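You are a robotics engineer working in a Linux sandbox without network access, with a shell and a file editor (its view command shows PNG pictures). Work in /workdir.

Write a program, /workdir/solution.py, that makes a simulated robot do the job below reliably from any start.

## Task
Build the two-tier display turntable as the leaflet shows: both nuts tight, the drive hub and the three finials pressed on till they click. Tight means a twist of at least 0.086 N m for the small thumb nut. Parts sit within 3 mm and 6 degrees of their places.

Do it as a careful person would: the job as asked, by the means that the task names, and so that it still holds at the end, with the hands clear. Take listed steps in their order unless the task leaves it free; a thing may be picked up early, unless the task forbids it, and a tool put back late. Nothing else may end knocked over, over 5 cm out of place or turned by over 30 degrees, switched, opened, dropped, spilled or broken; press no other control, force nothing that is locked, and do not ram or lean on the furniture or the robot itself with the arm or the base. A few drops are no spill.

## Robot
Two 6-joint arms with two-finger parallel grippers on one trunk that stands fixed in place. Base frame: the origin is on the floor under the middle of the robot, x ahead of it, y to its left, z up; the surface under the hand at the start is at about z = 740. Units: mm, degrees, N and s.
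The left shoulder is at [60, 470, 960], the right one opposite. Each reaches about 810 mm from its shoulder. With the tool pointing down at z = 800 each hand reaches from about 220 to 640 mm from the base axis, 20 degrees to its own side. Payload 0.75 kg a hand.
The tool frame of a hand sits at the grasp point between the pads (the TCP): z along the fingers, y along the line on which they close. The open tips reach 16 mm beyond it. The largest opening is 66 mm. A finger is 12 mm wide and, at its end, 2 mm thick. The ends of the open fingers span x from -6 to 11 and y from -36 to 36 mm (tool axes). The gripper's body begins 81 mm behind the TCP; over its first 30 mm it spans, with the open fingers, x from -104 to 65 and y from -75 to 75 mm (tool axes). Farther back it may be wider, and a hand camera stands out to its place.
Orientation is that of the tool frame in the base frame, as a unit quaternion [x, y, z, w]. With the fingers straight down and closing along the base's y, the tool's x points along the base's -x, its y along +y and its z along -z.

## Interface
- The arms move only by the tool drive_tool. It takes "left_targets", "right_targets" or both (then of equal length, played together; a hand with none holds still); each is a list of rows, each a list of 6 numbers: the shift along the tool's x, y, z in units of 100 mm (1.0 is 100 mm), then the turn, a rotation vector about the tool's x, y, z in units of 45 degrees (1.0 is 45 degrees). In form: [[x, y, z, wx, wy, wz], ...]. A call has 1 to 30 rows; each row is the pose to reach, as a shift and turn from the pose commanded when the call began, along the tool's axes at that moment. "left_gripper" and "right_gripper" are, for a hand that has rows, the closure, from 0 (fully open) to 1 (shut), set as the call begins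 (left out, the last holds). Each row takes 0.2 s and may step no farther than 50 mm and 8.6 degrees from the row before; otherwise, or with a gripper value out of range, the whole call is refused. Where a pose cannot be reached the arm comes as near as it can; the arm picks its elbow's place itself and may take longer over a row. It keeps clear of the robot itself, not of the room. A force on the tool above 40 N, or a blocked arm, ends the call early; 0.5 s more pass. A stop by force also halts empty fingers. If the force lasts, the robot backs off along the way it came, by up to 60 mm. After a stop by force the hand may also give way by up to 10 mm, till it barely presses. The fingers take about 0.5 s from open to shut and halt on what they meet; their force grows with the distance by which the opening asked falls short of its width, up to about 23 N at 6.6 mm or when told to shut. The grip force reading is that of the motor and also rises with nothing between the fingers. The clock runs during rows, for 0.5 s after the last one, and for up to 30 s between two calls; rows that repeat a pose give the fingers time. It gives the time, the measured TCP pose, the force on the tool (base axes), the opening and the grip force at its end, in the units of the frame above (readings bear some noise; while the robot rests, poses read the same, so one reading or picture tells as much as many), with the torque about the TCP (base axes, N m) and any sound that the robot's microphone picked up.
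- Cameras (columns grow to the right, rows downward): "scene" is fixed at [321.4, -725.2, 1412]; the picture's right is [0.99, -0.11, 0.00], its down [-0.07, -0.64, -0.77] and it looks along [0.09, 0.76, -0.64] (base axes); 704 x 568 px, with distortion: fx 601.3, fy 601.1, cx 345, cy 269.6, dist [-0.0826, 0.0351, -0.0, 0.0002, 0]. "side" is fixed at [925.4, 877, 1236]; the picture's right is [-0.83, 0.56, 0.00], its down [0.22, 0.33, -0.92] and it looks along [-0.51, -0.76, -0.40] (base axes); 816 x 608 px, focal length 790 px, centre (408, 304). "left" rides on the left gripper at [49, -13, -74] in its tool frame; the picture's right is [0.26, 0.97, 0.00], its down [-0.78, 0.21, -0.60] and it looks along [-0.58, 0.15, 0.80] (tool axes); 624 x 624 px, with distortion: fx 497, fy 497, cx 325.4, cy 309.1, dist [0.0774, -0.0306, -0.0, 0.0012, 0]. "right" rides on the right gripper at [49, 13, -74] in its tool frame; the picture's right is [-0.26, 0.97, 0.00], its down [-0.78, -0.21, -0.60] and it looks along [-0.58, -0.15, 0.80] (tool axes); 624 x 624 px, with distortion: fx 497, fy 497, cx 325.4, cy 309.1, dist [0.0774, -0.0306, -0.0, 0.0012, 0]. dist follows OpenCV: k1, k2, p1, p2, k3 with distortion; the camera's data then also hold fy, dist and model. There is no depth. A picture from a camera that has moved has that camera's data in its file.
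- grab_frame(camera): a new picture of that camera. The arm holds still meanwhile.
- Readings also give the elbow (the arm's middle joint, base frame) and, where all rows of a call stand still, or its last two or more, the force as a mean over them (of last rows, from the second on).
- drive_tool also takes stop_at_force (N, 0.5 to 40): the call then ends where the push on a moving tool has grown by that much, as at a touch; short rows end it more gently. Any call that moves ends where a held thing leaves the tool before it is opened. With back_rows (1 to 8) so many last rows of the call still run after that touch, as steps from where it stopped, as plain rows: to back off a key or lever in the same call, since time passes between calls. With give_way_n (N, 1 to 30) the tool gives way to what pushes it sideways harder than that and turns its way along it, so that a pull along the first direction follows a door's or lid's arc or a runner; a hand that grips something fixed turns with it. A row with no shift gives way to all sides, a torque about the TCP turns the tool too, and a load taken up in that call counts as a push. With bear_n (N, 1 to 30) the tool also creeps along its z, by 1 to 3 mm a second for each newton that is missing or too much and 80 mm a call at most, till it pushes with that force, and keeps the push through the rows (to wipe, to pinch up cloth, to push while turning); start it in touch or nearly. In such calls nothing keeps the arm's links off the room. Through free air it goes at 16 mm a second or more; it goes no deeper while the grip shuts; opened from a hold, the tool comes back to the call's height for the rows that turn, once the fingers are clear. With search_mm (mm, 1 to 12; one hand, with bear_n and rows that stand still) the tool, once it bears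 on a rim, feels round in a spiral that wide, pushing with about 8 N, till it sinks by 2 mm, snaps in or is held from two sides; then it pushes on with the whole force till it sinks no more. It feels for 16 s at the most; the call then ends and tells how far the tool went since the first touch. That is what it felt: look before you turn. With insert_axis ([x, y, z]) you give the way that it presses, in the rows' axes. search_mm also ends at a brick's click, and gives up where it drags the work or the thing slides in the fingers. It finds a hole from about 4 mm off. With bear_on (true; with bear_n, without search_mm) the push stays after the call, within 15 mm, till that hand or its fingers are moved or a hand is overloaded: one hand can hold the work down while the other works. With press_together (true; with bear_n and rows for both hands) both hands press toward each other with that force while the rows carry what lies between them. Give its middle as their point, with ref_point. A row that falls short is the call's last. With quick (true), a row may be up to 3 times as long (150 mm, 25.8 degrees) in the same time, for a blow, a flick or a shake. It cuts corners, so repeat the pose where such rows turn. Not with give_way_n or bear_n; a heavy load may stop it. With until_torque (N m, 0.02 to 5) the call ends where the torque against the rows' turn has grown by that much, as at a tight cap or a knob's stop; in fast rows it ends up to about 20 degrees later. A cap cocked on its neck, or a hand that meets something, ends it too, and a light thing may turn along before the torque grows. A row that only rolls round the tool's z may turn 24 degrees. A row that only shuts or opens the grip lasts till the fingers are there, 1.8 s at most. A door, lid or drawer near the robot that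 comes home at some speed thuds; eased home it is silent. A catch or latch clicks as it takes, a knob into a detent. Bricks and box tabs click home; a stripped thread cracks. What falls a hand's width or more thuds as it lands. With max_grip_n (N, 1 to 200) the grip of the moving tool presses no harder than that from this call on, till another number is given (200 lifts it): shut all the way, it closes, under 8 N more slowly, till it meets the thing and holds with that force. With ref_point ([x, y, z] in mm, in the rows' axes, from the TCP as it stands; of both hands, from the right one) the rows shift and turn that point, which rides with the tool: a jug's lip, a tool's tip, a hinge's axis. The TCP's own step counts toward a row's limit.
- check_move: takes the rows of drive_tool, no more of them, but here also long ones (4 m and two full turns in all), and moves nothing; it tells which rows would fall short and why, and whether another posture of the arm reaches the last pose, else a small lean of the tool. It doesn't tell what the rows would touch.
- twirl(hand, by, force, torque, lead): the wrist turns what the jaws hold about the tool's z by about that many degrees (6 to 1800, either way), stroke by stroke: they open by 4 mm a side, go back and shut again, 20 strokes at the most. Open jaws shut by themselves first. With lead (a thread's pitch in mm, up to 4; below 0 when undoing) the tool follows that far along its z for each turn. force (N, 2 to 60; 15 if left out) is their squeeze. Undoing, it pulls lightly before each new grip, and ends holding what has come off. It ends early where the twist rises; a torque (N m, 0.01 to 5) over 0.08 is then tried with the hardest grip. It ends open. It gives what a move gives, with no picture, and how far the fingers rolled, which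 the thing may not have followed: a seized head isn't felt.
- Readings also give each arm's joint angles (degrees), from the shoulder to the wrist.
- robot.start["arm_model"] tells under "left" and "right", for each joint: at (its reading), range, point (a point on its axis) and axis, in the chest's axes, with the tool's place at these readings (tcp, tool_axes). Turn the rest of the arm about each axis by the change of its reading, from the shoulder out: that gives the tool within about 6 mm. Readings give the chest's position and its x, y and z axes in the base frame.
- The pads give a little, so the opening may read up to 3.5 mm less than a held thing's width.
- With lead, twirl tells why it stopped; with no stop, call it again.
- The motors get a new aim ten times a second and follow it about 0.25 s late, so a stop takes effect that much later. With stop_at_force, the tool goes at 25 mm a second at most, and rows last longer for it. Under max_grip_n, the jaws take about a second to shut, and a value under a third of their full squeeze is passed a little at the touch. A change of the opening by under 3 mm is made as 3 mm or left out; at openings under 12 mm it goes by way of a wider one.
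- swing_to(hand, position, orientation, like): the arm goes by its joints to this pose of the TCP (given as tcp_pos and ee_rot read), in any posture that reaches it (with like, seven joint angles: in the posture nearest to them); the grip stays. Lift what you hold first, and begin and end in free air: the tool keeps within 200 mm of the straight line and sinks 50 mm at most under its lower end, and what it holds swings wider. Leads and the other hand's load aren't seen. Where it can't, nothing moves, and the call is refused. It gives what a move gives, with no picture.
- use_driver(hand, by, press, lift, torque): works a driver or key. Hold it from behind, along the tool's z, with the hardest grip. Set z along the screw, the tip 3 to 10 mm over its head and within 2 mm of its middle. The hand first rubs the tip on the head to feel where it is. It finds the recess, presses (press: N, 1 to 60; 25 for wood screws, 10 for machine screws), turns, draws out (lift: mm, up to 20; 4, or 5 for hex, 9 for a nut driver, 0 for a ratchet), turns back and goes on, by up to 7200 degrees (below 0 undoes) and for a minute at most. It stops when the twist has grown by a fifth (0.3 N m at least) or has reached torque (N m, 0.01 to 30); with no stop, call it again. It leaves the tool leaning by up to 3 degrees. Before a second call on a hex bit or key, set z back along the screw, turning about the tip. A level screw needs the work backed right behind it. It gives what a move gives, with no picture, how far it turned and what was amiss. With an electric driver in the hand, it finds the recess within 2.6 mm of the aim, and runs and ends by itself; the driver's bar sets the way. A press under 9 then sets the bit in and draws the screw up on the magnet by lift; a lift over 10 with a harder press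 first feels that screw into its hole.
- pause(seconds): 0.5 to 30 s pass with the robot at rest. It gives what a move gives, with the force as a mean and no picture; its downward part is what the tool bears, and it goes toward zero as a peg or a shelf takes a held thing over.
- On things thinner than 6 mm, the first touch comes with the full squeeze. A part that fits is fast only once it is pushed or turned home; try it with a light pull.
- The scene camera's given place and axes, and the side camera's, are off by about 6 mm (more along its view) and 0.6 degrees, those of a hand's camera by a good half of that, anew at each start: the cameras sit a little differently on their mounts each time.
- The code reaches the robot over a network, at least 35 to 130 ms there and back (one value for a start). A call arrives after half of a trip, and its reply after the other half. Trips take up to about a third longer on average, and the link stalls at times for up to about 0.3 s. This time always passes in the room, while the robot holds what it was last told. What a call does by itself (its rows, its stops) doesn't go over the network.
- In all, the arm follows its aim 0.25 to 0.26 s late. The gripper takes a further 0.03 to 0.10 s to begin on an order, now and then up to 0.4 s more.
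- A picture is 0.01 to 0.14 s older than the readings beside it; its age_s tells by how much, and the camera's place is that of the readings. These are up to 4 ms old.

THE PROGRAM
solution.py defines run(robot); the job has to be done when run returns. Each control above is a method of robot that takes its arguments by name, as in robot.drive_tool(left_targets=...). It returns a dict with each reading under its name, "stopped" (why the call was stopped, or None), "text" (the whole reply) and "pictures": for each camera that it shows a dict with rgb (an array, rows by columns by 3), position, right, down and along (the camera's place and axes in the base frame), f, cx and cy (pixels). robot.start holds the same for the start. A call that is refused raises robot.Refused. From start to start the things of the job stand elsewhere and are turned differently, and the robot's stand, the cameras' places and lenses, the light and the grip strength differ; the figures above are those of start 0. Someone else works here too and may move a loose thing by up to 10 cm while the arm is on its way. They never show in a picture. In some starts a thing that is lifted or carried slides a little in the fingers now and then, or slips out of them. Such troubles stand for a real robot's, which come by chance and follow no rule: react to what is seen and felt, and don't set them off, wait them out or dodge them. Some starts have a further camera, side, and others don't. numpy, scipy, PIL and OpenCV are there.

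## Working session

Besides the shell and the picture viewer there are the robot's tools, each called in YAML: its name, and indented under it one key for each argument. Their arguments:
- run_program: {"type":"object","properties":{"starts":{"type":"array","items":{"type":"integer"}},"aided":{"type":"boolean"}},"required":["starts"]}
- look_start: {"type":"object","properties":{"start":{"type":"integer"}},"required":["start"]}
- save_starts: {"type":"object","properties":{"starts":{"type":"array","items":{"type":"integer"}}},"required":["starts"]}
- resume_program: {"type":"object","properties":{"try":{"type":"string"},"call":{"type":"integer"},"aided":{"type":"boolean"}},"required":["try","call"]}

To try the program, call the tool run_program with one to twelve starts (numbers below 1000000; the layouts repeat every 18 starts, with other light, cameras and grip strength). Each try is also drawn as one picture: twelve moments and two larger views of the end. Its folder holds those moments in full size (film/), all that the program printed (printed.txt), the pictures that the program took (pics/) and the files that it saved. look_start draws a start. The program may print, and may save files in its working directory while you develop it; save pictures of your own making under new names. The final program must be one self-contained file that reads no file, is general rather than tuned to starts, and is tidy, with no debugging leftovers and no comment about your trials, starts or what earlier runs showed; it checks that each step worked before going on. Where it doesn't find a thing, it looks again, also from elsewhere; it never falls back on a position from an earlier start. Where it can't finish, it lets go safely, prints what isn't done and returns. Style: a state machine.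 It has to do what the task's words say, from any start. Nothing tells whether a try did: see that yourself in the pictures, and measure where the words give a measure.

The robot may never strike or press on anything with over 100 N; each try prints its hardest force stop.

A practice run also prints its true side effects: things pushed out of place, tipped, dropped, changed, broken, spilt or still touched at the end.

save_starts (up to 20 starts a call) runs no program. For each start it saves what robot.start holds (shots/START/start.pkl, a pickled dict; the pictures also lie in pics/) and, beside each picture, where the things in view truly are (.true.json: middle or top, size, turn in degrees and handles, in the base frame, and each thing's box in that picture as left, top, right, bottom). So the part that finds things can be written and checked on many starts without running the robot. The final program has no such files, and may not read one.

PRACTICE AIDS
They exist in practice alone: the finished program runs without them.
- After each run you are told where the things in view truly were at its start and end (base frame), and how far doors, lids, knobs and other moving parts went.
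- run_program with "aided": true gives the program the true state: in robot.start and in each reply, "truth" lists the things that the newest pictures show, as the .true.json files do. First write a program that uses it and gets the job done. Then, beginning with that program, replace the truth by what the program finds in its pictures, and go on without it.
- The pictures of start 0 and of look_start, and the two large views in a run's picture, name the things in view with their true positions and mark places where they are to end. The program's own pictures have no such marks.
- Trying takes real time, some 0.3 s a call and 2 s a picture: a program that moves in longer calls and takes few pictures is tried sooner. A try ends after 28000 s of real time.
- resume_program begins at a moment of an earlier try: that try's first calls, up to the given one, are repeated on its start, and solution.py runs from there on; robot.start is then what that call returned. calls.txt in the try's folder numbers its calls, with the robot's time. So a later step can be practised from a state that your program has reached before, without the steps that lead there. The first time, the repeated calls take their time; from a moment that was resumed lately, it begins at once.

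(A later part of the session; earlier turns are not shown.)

```bash
cd /workdir && cat src/f_arm.py src/e_chain.py
```

```text
from e_chain import *  # dev

# ---------------------------------------------------------------------------
# Driving one arm. Each joint trails its aim by a sag and by a slack from friction.
# ---------------------------------------------------------------------------

FULL_OPENING, SNAPS = 66.0, ('snap', 'click')
JOINT_STIFFNESS = np.array([43.0, 265.0, 227.0, 10.0, 37.0, 10.0])
DEAD_BAND = np.array([0.02, 0.03, 0.04, 0.04, 0.04, 0.1])
LEARNING = np.array([0.6, 0.4, 0.35, 0.35, 0.35, 0.3])


class Stopped(Exception):
    """The robot ended a move early."""


class Arm(Chain):
    """An arm with its calibration. Poses are true ones, joint angles are as the robot reads them."""

    def __init__(self, robot, side):
        super().__init__(side)
        self.robot, self.side = robot, side
        along, right = unit([-0.577, -0.1525 * self.sign, 0.8025]), unit([-0.1525 * self.sign, 0.577, 0])
        self.listed_mount = shift(48.7, 13 * self.sign, -73.3)
        self.listed_mount[:3, :3] = np.c_[right, np.cross(along, right), along]
        self.finger_mount = self.mount = self.listed_mount
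        self.offsets, self.drift, self.footing = np.zeros(6), np.zeros(3), np.eye(4)
        self.bias, self.way = np.zeros((2, 6)), np.zeros(6)
        self.payload, self.heard, self.balance = 0.0, set(), np.ones(3)
        self.note(robot.start)
        self.aim = self.q

    @property
    def pose(self):
        return self.tool(self.q)

    def excess(self, q):
        """How far the true joint angles lie from the read ones: fixed offsets, and a drift of the tool."""
        q = np.clip(q, JOINT_LOW - 3, JOINT_HIGH + 3)
        return self.offsets + 100 * (self.inverse(shift(*self.drift / 100) @ self.forward(q)) - q)

    def tool(self, q):
        return self.footing @ self.forward(q + self.excess(q))

    def joints(self, poses):
        q = true = self.inverse(inv(self.footing) @ poses)
        for _ in range(8 if true.ndim == 1 else 3):
            q = true - self.excess(q)
        return q

    def room(self, poses):
        """How many degrees the joints stay inside their limits at these poses."""
        q = self.joints(poses)
        return np.minimum(q - JOINT_LOW, JOINT_HIGH - q).min(-1)

    def note(self, reply):
        """Takes the readings from a reply, merging the rounded joint angles with the rounded pose."""
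        q = np.delete(np.array(reply[self.side + '_joint angles'], float), 2)
        model = self.forward(q)
        rotation = Rotation.from_quat(reply[self.side + '_ee_rot']) * Rotation.from_matrix(model[:3, :3].T)
        miss = np.r_[reply[self.side + '_tcp_pos'] - model[:3, 3], rotation.as_rotvec(degrees=True), np.zeros(6)]
        weights = 1 / np.repeat([0.15, 0.08, 0.05, 0.05], 3)
        rows = np.r_[self.jacobian(q), np.eye(6)] * weights[:, None]
        self.q = q + np.linalg.lstsq(rows, miss * weights, rcond=None)[0]
        self.width = float(reply[self.side + '_grip_width'])
        self.reply = reply
        for line in reply['text'].lower().splitlines():
            if line.startswith('heard'):
                self.heard.update(line.replace(',', ' ').split())

    def has_heard(self, *sounds):
        """Whether one of these sounds came since this was last asked."""
        found = self.heard.intersection(sounds)
        self.heard -= found
        return bool(found)

    def view(self, picture):
        view = View(picture)
        view.q = self.inverse(view.given @ inv(self.listed_mount))
        view.arm, view.width = self, self.width
        return self.register(view)

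    def register(self, view):
        """Places one of this arm's views by the present calibration."""
        view.tool = self.tool(view.q)
        view.pose = view.tool @ self.mount
        view.blockers = [(finger_shape(round(view.width)), view.tool)]
        view.balance, view.maps = np.float32(self.balance), {}
        return view

    def look(self):
        picture = self.robot.grab_frame(camera=self.side)['pictures'][self.side]
        view = self.view(picture)
        keep(view, picture)  # dev
        return view

    def lag(self, q, way):
        """By how much the joints stand beyond their aims after moving that way (0: midway in their slack)."""
        weight = self.load(q)[1]
        sag = np.array([0, 0.21 * weight, 0.25, 0, 0.15, 0]) + self.deflection(q, self.payload * 9.81)
        slack = np.array([0.16, 0.5 + 0.087 * abs(weight), 0.3, 0.15, 0.3, 0.17])
        return sag + self.bias.mean(0) - way * (slack + (self.bias[0] - self.bias[1]) / 2)

    def deflection(self, q, force, point=TIP):
        """How far the joints give under a downward force at a point of the tool."""
        jacobian = self.jacobian(q)
        lever = self.forward(q)[:3, :3] @ point
        sink = -(jacobian[2] + np.radians(np.cross(jacobian[3:].T, lever))[:, 2])
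        return np.degrees(np.degrees(sink) * force / 1000 / JOINT_STIFFNESS)

    def take(self, reply, aim):
        self.note(reply)
        self.aim = aim
        trace(self)  # dev
        if reply['stopped']:
            self.aim = self.q
            raise Stopped(reply['stopped'])

    def send(self, aims, opening=None, **options):
        """Drives through joint aims, one a row. The tool strays from them by a millimetre or two."""
        rows = []
        for aim in np.minimum(aims, JOINT_STOPS):
            last = rows[-1] if rows else self.aim
            step = to_twist(inv(self.forward(last)) @ self.forward(aim))
            count = int(max(norm(step[:3]) / 47, norm(step[3:]) / 8.2, abs(aim[5] - last[5]) / 8.2)) + 1
            rows += list(np.linspace(last, aim, count + 1)[1:])
        if opening is not None:
            options[self.side + '_gripper'] = float(np.clip(1 - opening / FULL_OPENING, 0, 1))
        for first in range(0, len(rows), 30):
            origin, part = inv(self.forward(self.aim)), rows[first:first + 30]
            targets = [(to_twist(origin @ self.forward(aim)) / np.repeat([100, 45], 3)).tolist() for aim in part]
            self.take(self.robot.drive_tool(**{self.side + '_targets': targets}, **options), part[-1])

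    def set_aim(self, aim):
        """Gives the joints a nearby aim, which they then have exactly."""
        aim = np.minimum(aim, JOINT_STOPS)
        pose = self.forward(aim)
        try:
            self.take(self.robot.swing_to(hand=self.side, position=pose[:3, 3].tolist(),
                                          orientation=Rotation.from_matrix(pose[:3, :3]).as_quat().tolist(),
                                          like=np.insert(aim, 2, 0).tolist()), aim)
        except self.robot.Refused:
            self.send([aim])

    def reach(self, pose):
        return np.clip(self.joints(pose), JOINT_LOW - 1, JOINT_HIGH + 1)

    def step(self, pose, free=True, push=0.0):
        """A short and exact move, with a downward push. In free air it also shows how the joints lag."""
        q = self.reach(pose)
        way = np.sign(q - self.q) * (np.abs(q - self.q) > DEAD_BAND)
        if way[1] * self.way[1] < 0 and not push:
            self.set_aim(self.q - self.lag(self.q, 0.7 * way))
        self.set_aim(q - self.lag(q, np.where(way != 0, way, 0.5 * self.way)) + self.deflection(q, push))
        self.way = np.where(way != 0, way, self.way)
        if free:
            miss = np.clip(self.q - q, -0.6, 0.6) * (way != 0)
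            self.bias += LEARNING * miss * np.where([way < 0, way > 0], 1, 0.3)

    def follow(self, path, opening=None):
        """Drives through joint angles, one a row, taking up the slack."""
        aims, last = [], self.q
        for q in path:
            way = np.sign(q - last) * (np.abs(q - last) > DEAD_BAND / np.sqrt(len(path)))
            aims.append(q - self.lag(q, way))
            self.way, last = np.where(way != 0, way, self.way), q
        self.send(aims + aims[-1:] * 2, opening)

    def sweep(self, corners, opening=None, speed=1.0):
        """Goes through joint angles at an even pace, starting and ending gently."""
        corners = np.array([self.q, *corners])
        dense = np.concatenate([np.linspace(a, b, 8, False) for a, b in zip(corners, corners[1:])] + [corners[-1:]])
        poses = [self.forward(q) for q in dense]
        steps = [to_twist(inv(a) @ b) for a, b in zip(poses, poses[1:])]
        gone = np.cumsum([0] + [max(norm(s[:3]) / 42, norm(s[3:]) / 7.5, 1e-6) for s in steps])
        k = np.arange(int(gone[-1] / speed) + 3)
        pace = np.cumsum(np.minimum(1, np.minimum(0.5 * (k + 1), 0.12 * 2.5**k[::-1].clip(0, 9))))
        marks = pace / pace[-1] * gone[-1]
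        self.follow(np.array([np.interp(marks, gone, column) for column in dense.T]).T, opening)

    def shift_by(self, offset):
        """Moves the tool in a straight line, with care over the first stretch."""
        start = self.pose
        for share in (0.3, 1.0):
            self.step(shift(*(share * offset)) @ start, share == 1)

    def error(self, target, point, along):
        """How far a point of the tool has yet to go along a line, and by how much it is beside it."""
        offset = apply(target, point) - apply(self.pose, point)
        return float(offset @ along), norm(offset - along * (offset @ along))

    def approach(self, target, point, along, stops, tolerance):
        """Steps along the line to a target, halting so far from it, and then onto that line if it is beside it."""
        for ahead in stops:
            self.step(shift(*(-ahead * along)) @ target)
            log('   step', round(ahead, 1), np.round(self.error(target, point, along), 2))  # dev
        for _ in range(4):
            ahead, beside = self.error(target, point, along)
            if beside < tolerance:
                break
            self.step(shift(*(-max(ahead, stops[-1]) * along)) @ target)
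            log('   again', np.round(self.error(target, point, along), 2))  # dev

    def settle(self, target, point, tolerance):
        """Steps until a point of the tool is at its target."""
        for _ in range(5):
            if norm(apply(target, point) - apply(self.pose, point)) < tolerance:
                break
            self.step(target)

    def creep(self, target, point, along, stride, force=0.0):
        """Goes along a line in short steps, pushing up to that hard where it is held up; tells what is left."""
        push = 0.0
        for _ in range(16):
            ahead = self.error(target, point, along)[0]
            if ahead < 0.7 or push > force:
                break
            length = min(stride, ahead)
            self.step(shift(*((length - ahead) * along)) @ target, False, -push * along[2])
            moved = ahead - self.error(target, point, along)[0]
            log('   creep', push, np.round(self.error(target, point, along), 2))  # dev
            push = push + 2.5 if moved < 0.3 * length else max(push - 2.5, 0)
        return self.error(target, point, along)[0]

    def press(self, target, point, depth):
        """Presses a point of the tool down, harder and harder, to at most that far below a target, until it snaps."""
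        for push in np.arange(6, 45, 3.5):
            left, force = self.error(target, point, -UP)[0], self.reply[self.side + '_contact_force']
            if self.heard.intersection(SNAPS) or left < -depth or (push > 10 and (force[2] > 31 or norm(force) > 34)):
                break
            q = self.reach(shift(z=left - 0.5) @ target)
            give = self.deflection(q, push)
            self.way = np.clip(2 * give, -1, 1)
            self.set_aim(q - self.lag(q, self.way) + give)
            log('   press', push, np.round(self.error(target, point, -UP), 1), np.round(self.reply[self.side + '_contact_force']))  # dev
        return self.has_heard(*SNAPS)

    def roll(self, angle):
        """Turns the last joint alone to an angle, counted clockwise about the tool's z."""
        self.set_aim(np.r_[(self.q - self.lag(self.q, 0))[:5], angle * self.sign])

    def twist(self, angle, torque):
        """Turns the last joint by an angle; tells whether the torque against it reached that much on the way."""
        rows = [[0, 0, 0, 0, 0, a / 45] for a in np.linspace(0, angle, min(30, abs(angle) // 4) + 1)[1:]]
        self.relax()
        try:
            self.take(self.robot.drive_tool(**{self.side + '_targets': rows}, until_torque=torque),
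                      self.aim + [0, 0, 0, 0, 0, angle * self.sign])
        except Stopped as stop:
            if 'torque' not in str(stop):
                raise
            self.relax()
            return True
        return False

    def jaws(self, opening):
        self.send([self.aim] * 4, opening)

    def relax(self):
        """Takes the push off without moving."""
        self.set_aim(self.q - self.lag(self.q, 0))
from d_parts import *  # dev

# ---------------------------------------------------------------------------
# Kinematics of the two arms
# ---------------------------------------------------------------------------

UPPER_ARM, FOREARM, WRIST_TO_TCP, UPPER_ARM_KINK = 305.94, 300.0, 199.7, 11.31
JOINT_LOW = np.array([-170.0, -100.0, 31.0, -100.0, 12.0, -170.0])
JOINT_HIGH = np.array([170.0, 69.8, 160.0, 100.0, 123.0, 170.0])
JOINT_STOPS = np.array([175.0, 70.0, 178.0, 175.0, 126.0, 175.0]) - 0.1
FLANGE = ry(-90) @ TOOL_DOWN @ shift(z=WRIST_TO_TCP)


class Chain:
    """The six joints of one arm, from the shoulder to the wrist."""

    def __init__(self, side):
        self.sign = -1 if side == 'left' else 1
        self.shoulder = np.array([60.0, -470.0 * self.sign, 960.0])

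    def frames(self, q):
        """The pose of each joint after its turn, then that of the tool."""
        q = np.transpose(q)
        waist = shift(*self.shoulder) @ rz(self.sign * q[0])
        upper = waist @ ry(q[1] + UPPER_ARM_KINK)
        fore = upper @ shift(z=UPPER_ARM) @ ry(q[2] - UPPER_ARM_KINK - 90)
        roll = fore @ shift(FOREARM) @ rx(self.sign * q[3])
        pitch = roll @ ry(q[4])
        twist = pitch @ rx(self.sign * q[5])
        return waist, upper, fore, roll, pitch, twist, twist @ FLANGE

    def forward(self, q):
        return self.frames(q)[-1]

    def inverse(self, poses):
        """Joint angles for a tool pose, or for an array of them."""
        wrist = poses[..., :3, 3] - WRIST_TO_TCP * poses[..., :3, 2] - self.shoulder
        bearing = np.arctan2(wrist[..., 1], wrist[..., 0])
        slope = np.arctan2(np.hypot(wrist[..., 0], wrist[..., 1]), wrist[..., 2])
        d = np.clip(np.linalg.norm(wrist, axis=-1), 50, UPPER_ARM + FOREARM - 0.1)
        upper = slope - np.arccos((UPPER_ARM**2 + d**2 - FOREARM**2) / (2 * UPPER_ARM * d))
        fore = slope + np.arccos((FOREARM**2 + d**2 - UPPER_ARM**2) / (2 * FOREARM * d))
        c, s = np.cos(bearing), np.sin(bearing)
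        x = np.stack([c * np.sin(fore), s * np.sin(fore), np.cos(fore)], -1)
        y = np.stack([-s, c, 0 * c], -1)
        hand = np.stack([x, y, np.cross(x, y)], -2) @ poses[..., :3, :3] @ FLANGE[:3, :3].T
        q = np.stack([self.sign * bearing, upper, fore - upper,
                      self.sign * np.arctan2(hand[..., 1, 0], -hand[..., 2, 0]),
                      np.arccos(np.clip(hand[..., 0, 0], -1, 1)),
                      self.sign * np.arctan2(hand[..., 0, 1], hand[..., 0, 2])], -1)
        return np.degrees(q) + [0, -UPPER_ARM_KINK, UPPER_ARM_KINK, 0, 0, 0]

    def axes(self, frames):
        columns = ((2, self.sign), (1, 1), (1, 1), (0, self.sign), (1, 1), (0, self.sign))
        return np.array([f[:3, i] * sign for f, (i, sign) in zip(frames, columns)])

    def jacobian(self, q):
        """The tool's shift (mm) and turn (degrees) in base axes for each degree of each joint."""
        frames = self.frames(q)
        axes = self.axes(frames)
        levers = frames[-1][:3, 3] - np.array([f[:3, 3] for f in frames[:6]])
        return np.c_[np.radians(np.cross(axes, levers)), axes].T

    def load(self, q, payload=0.0):
        """The torque (N m) that gravity puts on each joint."""
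        frames = self.frames(q)
        axes, origins = self.axes(frames), np.array([f[:3, 3] for f in frames[:6]])
        torque = np.zeros(6)
        for mass, link, centre in ((0.8, 1, (0, 0, 214)), (0.75, 2, (180, 0, 0)), (0.8, 6, (0, 0, -115)),
                                   (payload, 6, (0, 0, 15))):
            moments = np.cross(apply(frames[link], centre) - origins, -UP * mass * 0.00981)
            torque += (moments * axes).sum(1) * (np.arange(6) <= link)
        return torque
```

```bash
cd /workdir && cat dev/s3.py && cat dev/head.py && cat dev/t.py && cat src/i_spot.py
```

```text
from p1 import *
for n in map(int,sys.argv[1:]):
    job=survey(n);sc=job.scene;old=[t for t in sc.things if t.kind in PARTS]
    views=[lview(f,job.arms) for f in sorted(glob.glob(f'runs/{LAY[n]}/views/*.pkl'))[:28]]
    sc.things=sc.all(BASE)+sc.all(TIER);devlog.S['loud']=False;t0=time.time()
    for t in sc.things: t.vague=False
    sc.scan(views,views,True)
    print(n,f'{time.time()-t0:.0f}s','missing',[k.name for k in sc.missing()],'vague',[(t.kind.name,t.centre.astype(int).tolist(),round(angle_between(t.pose[:3,2],UP))) for t in sc.things if t.vague],
      'new',[(t.kind.name,t.centre.astype(int).tolist()) for t in sc.things if t.kind in PARTS and not any(o.kind is t.kind and norm(o.centre-t.centre)<6 for o in old)],flush=True)
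import os,sys
os.environ['OMP_NUM_THREADS']=os.environ['OPENBLAS_NUM_THREADS']='1'
sys.path.insert(0,'/workdir/src')
import devlog,m_job
from m_job import *
def resume(robot,run,n):
    spy=devlog.Spy(robot,n);job=devlog.restore(f'/workdir/runs/{run}/ck/{n:04d}.pkl',spy);return job
def drive(job,state,until=None):
    while state and not (until and until(state)):
        try: state=state()
        except Stopped: state=job.recover
    return state
import sys;sys.path.insert(0,'/workdir/src');sys.path.insert(0,'/workdir/dev')
import pickle,glob,time,json
from m_job import *
import devlog
from mont import mont
from d import pk,draw,top
class Fake:
    Refused=RuntimeError
    def __init__(s,n=1): s.start=pk(f'/workdir/shots/{n}/start.pkl')
def lview(f,arms=None):
    j=pk(f);p=j['picture'];p['rgb']=cv2.imdecode(p['jpg'],1)[:,:,::-1]
    if arms: a=arms[j['side']=='right']
    else:
        a=Arm(Fake(),j['side']);a.offsets,a.mount,a.drift,a.footing=j['offsets'],j['mount'],j.get('drift',a.drift),j.get('footing',a.footing)
    if not arms: a.balance=j.get('balance',a.balance)
    a.width=j['width'];v=a.view(p);v.number=int(f[-8:-4]);return v
def crop(v,P,half,things=(),sc=400,gam=0.75,text=None):
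    c=v.project(np.array(P,float));r=max(half*v.f/np.linalg.norm(P-v.pose[:3,3]),6)
    im=cv2.resize(draw(v,list(things),sc/2/int(r),(*c,r),gam=gam),(sc,sc),interpolation=cv2.INTER_AREA)
    if text: cv2.putText(im,text,(3,14),0,0.45,(0,0,0),3);cv2.putText(im,text,(3,14),0,0.45,(0,255,255),1)
    return im
def load(run,n=None):
    job=devlog.restore(sorted(glob.glob(f'runs/{run}/ck/*.pkl'))[0] if n is None else f'runs/{run}/ck/{n:04d}.pkl');job.views=[lview(f,job.arms) for f in sorted(glob.glob(f'runs/{run}/views/*.pkl'))[:28]];return job
def truth(start):
    out={}
    for f in glob.glob(f'shots/{start%18}/pics/*true.json'):
        j=json.load(open(f))
        for t in j if isinstance(j,list) else j['things']: out[(t['name'],*t['centre'])]=t
    return list(out.values())
from h_find import *  # dev

# ---------------------------------------------------------------------------
# Finding small parts by their colour and telling how they lie
# ---------------------------------------------------------------------------

PATCH_AREAS = {'green': (150, 3500), 'blue': (150, 3000), 'red': (150, 1100), 'orange': (70, 900),
               'brass': (45, 900), 'grey': (50, 420), 'steel': (380, 1400)}
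SMALL_KINDS = (MOTOR, BRACKET, HUB, CRADLED, ROLLER, NUT, FINIAL, STANDING, PILLAR)


def patches(view, colour, level, mask):
    """The middles of the patches of a colour that, at that level, have about a part's size."""
    shown = np.uint8(view.colour(colour) > 0.55) & mask
    if colour in ('grey', 'steel'):
        shown &= view.lab[..., 0] > 70
    shown = cv2.morphologyEx(cv2.morphologyEx(shown, cv2.MORPH_OPEN, np.ones((2, 2))), cv2.MORPH_CLOSE, np.ones((5, 5)))
    found = []
    for outline in cv2.findContours(shown, cv2.RETR_EXTERNAL, cv2.CHAIN_APPROX_SIMPLE)[0]:
        hull = cv2.moments(cv2.convexHull(outline))
        if hull['m00'] > 25:
            middle = np.array([hull['m10'], hull['m01']]) / hull['m00']
            point = view.on_level(middle, level)
            low, high = PATCH_AREAS[colour]
            if low < hull['m00'] / view.scale_at(point)**2 < high and norm(point - view.pose[:3, 3]) < 620:
                found.append(middle)
    return found


def overlap(view, kind, pose, others=()):
    """How well the picture's colours around a part agree with its outline, from 0 to 1."""
    if kind is PILLAR and abs(pose[2, 2]) > 0.7:
        return 0.8
    shape, centre = kind.shape, apply(pose, kind.shape.painted)
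    span = np.linspace(-1, 1, 32) * ((12 if kind.colour == 'grey' else shape.radius) + 2) * view.scale_at(centre)
    uv = view.project(centre) + np.stack(np.meshgrid(span, span), -1)
    like, maybe = (sample(view.colour(kind.colour, lenient), uv).ravel() for lenient in (False, True))
    uv = uv.reshape(-1, 2)
    rays = view.rays(uv)
    distance, which = shape.cast(apply(inv(pose), view.pose[:3, 3]), rays @ pose[:3, :3])
    hit = np.isfinite(distance)
    painted = hit & (np.array(shape.colours) != '')[which]
    other = view.depth(rays, list(others), 1.0)
    counts = view.bare_of_fingers(uv) & np.where(hit, painted & (other > distance - 2), np.isinf(other))
    if (painted & counts).sum() < 15:
        return 0.0
    inside, outside = maybe[counts & painted], like[counts & ~painted]
    return float(inside.sum() / (len(inside) + outside.sum()))


def explained(view, kind, pose, others=()):
    """The share of the picture's edges within a part's outline that are the part's own."""
    centre = apply(pose, kind.shape.centre)
    span = np.arange(-1, 1, 1 / 24) * (kind.shape.radius + 1) * view.scale_at(centre)
    uv = view.project(centre) + np.stack(np.meshgrid(span, span), -1)
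    change = sum((sample(view.lab, uv + step) - sample(view.lab, uv - step))**2 for step in np.eye(2)).sum(2).ravel()
    change /= (sample(view.lab, uv)[..., 0].ravel() + 30)**2
    uv = uv.reshape(-1, 2)
    rays = view.rays(uv)
    distance = view.depth(rays, [(kind.shape, pose)], 0.7)
    inside = (distance < view.depth(rays, view.blockers + list(others), 1.5))
    own = view.locate(view.edges(kind.shape, pose, others), pose)[0]
    if not len(own) or not inside.any():
        return 0.0
    weight = (change / (change + 0.08**2))[inside]**2
    return float(weight @ np.exp(-0.5 * (KDTree(own).query(uv[inside])[0] / 2)**2) / weight.sum())


def on_ground(pose, sideways=8, up=3.0, tilt=0.7, turned=20):
    return doubt(pose, [sideways, sideways, up, tilt, tilt, turned])


def refine(view, kind, pose, reach, others=(), tilt=0.7, up=3.0):
    """Fits a part that lies within some mm of a pose; the score also counts its colour."""
    scale = view.scale_at(apply(pose, kind.shape.centre))
    factor = min(1, 1.6 / scale)
    coarse, stiffness = view.shrunk(factor), on_ground(pose, 2 * reach + 4, up, tilt)
    start = coarse.slide(kind.shape, pose, 2 * np.ceil(reach * coarse.f / view.f * scale / 2), others)[0]
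    ray = apply(start, kind.shape.centre) - view.pose[:3, 3]
    start = shift(*(ray * (pose[2, 3] - start[2, 3]) / ray[2])) @ start
    fit = coarse.fit(kind.shape, start, stiffness, (3, 2, 1.3), others)
    fit = view.fit(kind.shape, fit.pose, stiffness, (2.5, 1.5, 1.2), others, start)
    fit.score *= overlap(view, kind, fit.pose, others)**0.7
    return fit


def identify(view, kind, locate, others=()):
    """Fits of a kind of part to a patch of its colour: lying as usual, and in any way that fits better.

    locate gives the place of the patch from its height over the part's bottom.
    """
    coarse, options = view.shrunk(min(1, 1.4 / view.scale_at(locate(10)))), []
    for rest in kind.rests:
        upright, scored, fits = abs(rest[2, 2]) > 0.99, [], []
        middle = apply(rest, kind.shape.painted)
        for yaw in range(0, max(kind.period, 1) if upright else 360, 15):
            start = shift(*locate(middle[2])) @ rz(yaw) @ shift(*-middle) @ rest
            scored.append(coarse.slide(kind.shape, start, 8 if kind is MOTOR else 4, others))
        for pose, _ in sorted(scored, key=lambda option: -option[1])[:3]:
            fits.append(refine(view, kind, placed(pose, [*pose[:2, 3], start[2, 3]]), 3, others))
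            fits[-1].rank = fits[-1].score * explained(coarse, kind, fits[-1].pose, others)
        options.append(max(fits, key=lambda fit: fit.rank))
    rivals = sorted((fit for fit in options[1:] if fit.rank > options[0].rank), key=lambda fit: -fit.rank)
    return options[:1] + rivals[:2]


def triangulate(views, colour, point, alike):
    """Where the patches of a colour meet that show near a point in several views."""
    rows, values = [0.05 * np.eye(3)], [0.05 * point]
    for view in views:
        found = np.reshape(patches(view, colour, point[2], view.uncovered(alike, 3)), (-1, 2))
        apart = np.linalg.norm(found - view.project(point), axis=1) / view.scale_at(point)
        if apart.min(initial=np.inf) < 30:
            ray = view.rays(found)[apart.argmin()]
            rows.append(np.eye(3) - np.outer(ray, ray))
            values.append(rows[-1] @ view.pose[:3, 3])
    return np.linalg.lstsq(np.concatenate(rows), np.concatenate(values), rcond=None)[0]


def in_sight(view, kind, pose, others=()):
    """Whether most of a part lies in the picture, clear of the fingers, and enough of it is not hidden."""
    corners = apply(pose, kind.shape.corners[::len(kind.shape.corners) // 24 + 1])
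    points = 0.9 * corners + 0.1 * corners.mean(0)
    return (apply(inv(view.pose), corners)[:, 2].min() > 20 and view.sees(points).mean() > 0.75
            and view.sees(points, others).mean() > 0.4)


def merge(kind, pose, fits, stiffness):
    """The pose that agrees best with a first one and with fits from several views."""
    slop = np.diag(np.repeat([0.8, 0.3], 3)**2)
    twists = [to_twist(inv(pose) @ kind.nearest(fit.pose, pose)) for fit in fits]
    weights = [inv(inv(fit.information) + slop) * fit.score for fit in fits]
    trust = np.ones(len(fits))
    for _ in range(5):
        change = np.linalg.solve(stiffness + sum(t * w for t, w in zip(trust, weights)),
                                 sum(t * w @ twist for t, w, twist in zip(trust, weights, twists)))
        trust = [1 / (1 + (twist - change) @ w @ (twist - change) / 6) for w, twist in zip(weights, twists)]
    return pose @ to_pose(change)


def confirm(views, kind, pose, others=(), tilt=0.7, reach=7):
    """A part's fit to all the views that should show it."""
    centre = apply(pose, kind.shape.centre)
    views = [view for view in views if view.scale_at(centre) > 0.85 and in_sight(view, kind, pose, others)]
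    views = sorted(views, key=lambda view: -view.scale_at(centre))[:5]
    if not views:
        return Fit(pose, 0.0, 0, None)
    fits = [refine(view, kind, pose, reach, others, tilt, 6) for view in views]
    best = sorted(zip(fits, views), key=lambda pair: -pair[0].score)[:3]
    shares = [explained(view.shrunk(1.4 / view.scale_at(centre)), kind, fit.pose, others) for fit, view in best]
    found = Fit(merge(kind, pose, fits, on_ground(pose, 20, 6, 20)), np.mean([fit.score for fit, _ in best]), 0, None)
    found.rank = found.score * np.sqrt(np.mean(shares))
    return found


def fit_held(view, kind, pose):
    """Fits a part between the fingers, where it may have slid or swivelled. Its distance shows poorly."""
    scale, shape, fits = view.scale_at(apply(view.tool, TIP)), copy(kind.shape), []
    coarse, fine, pivot = view.shrunk(1.5 / scale), view.shrunk(3.5 / scale), view.tool @ shift(*TIP - 4 * UP)
    shape.colours = [colour.replace('brass', '') for colour in shape.colours]
    for pitch in (0, 0, -10, 10, -25, 25):
        guess = start = pivot @ ry(pitch) @ inv(pivot) @ pose
        stiffness = doubt(start, [6, 0.7, 6, 1.5, 3, 3], pivot)
        if fits:
            guess = coarse.slide(kind.shape, start, 8)[0]
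            guess = coarse.fit(kind.shape, guess, stiffness, (3, 2, 1.3), (), start).pose
        fits.append(fine.fit(shape, guess, stiffness, (3.5, 2.5, 1.5, 1.2)[bool(fits):], (), start))
        fits[-1].rank -= np.dot(kind.miss(fits[-1].pose, pose), (0.015, 0.01))
        if len(fits) > 1 and max(fit.rank for fit in fits) > 0.55:
            break
    best = max(fits, key=lambda fit: fit.rank)
    centre = apply(best.pose, shape.centre)
    ray, moved = unit(centre - view.pose[:3, 3]), centre - apply(pose, shape.centre)
    likely = 0.5 + shape.radius / 20 + norm(np.cross(moved, ray))
    best.pose = shift(*(np.clip(moved @ ray, -likely, likely) - moved @ ray) * ray) @ best.pose
    dump('held', view, kind.name, pose, best.pose, best.score)  # dev
    show(view, [(kind.shape, best.pose)], f'held {best.score:.2f}')  # dev
    return best
```

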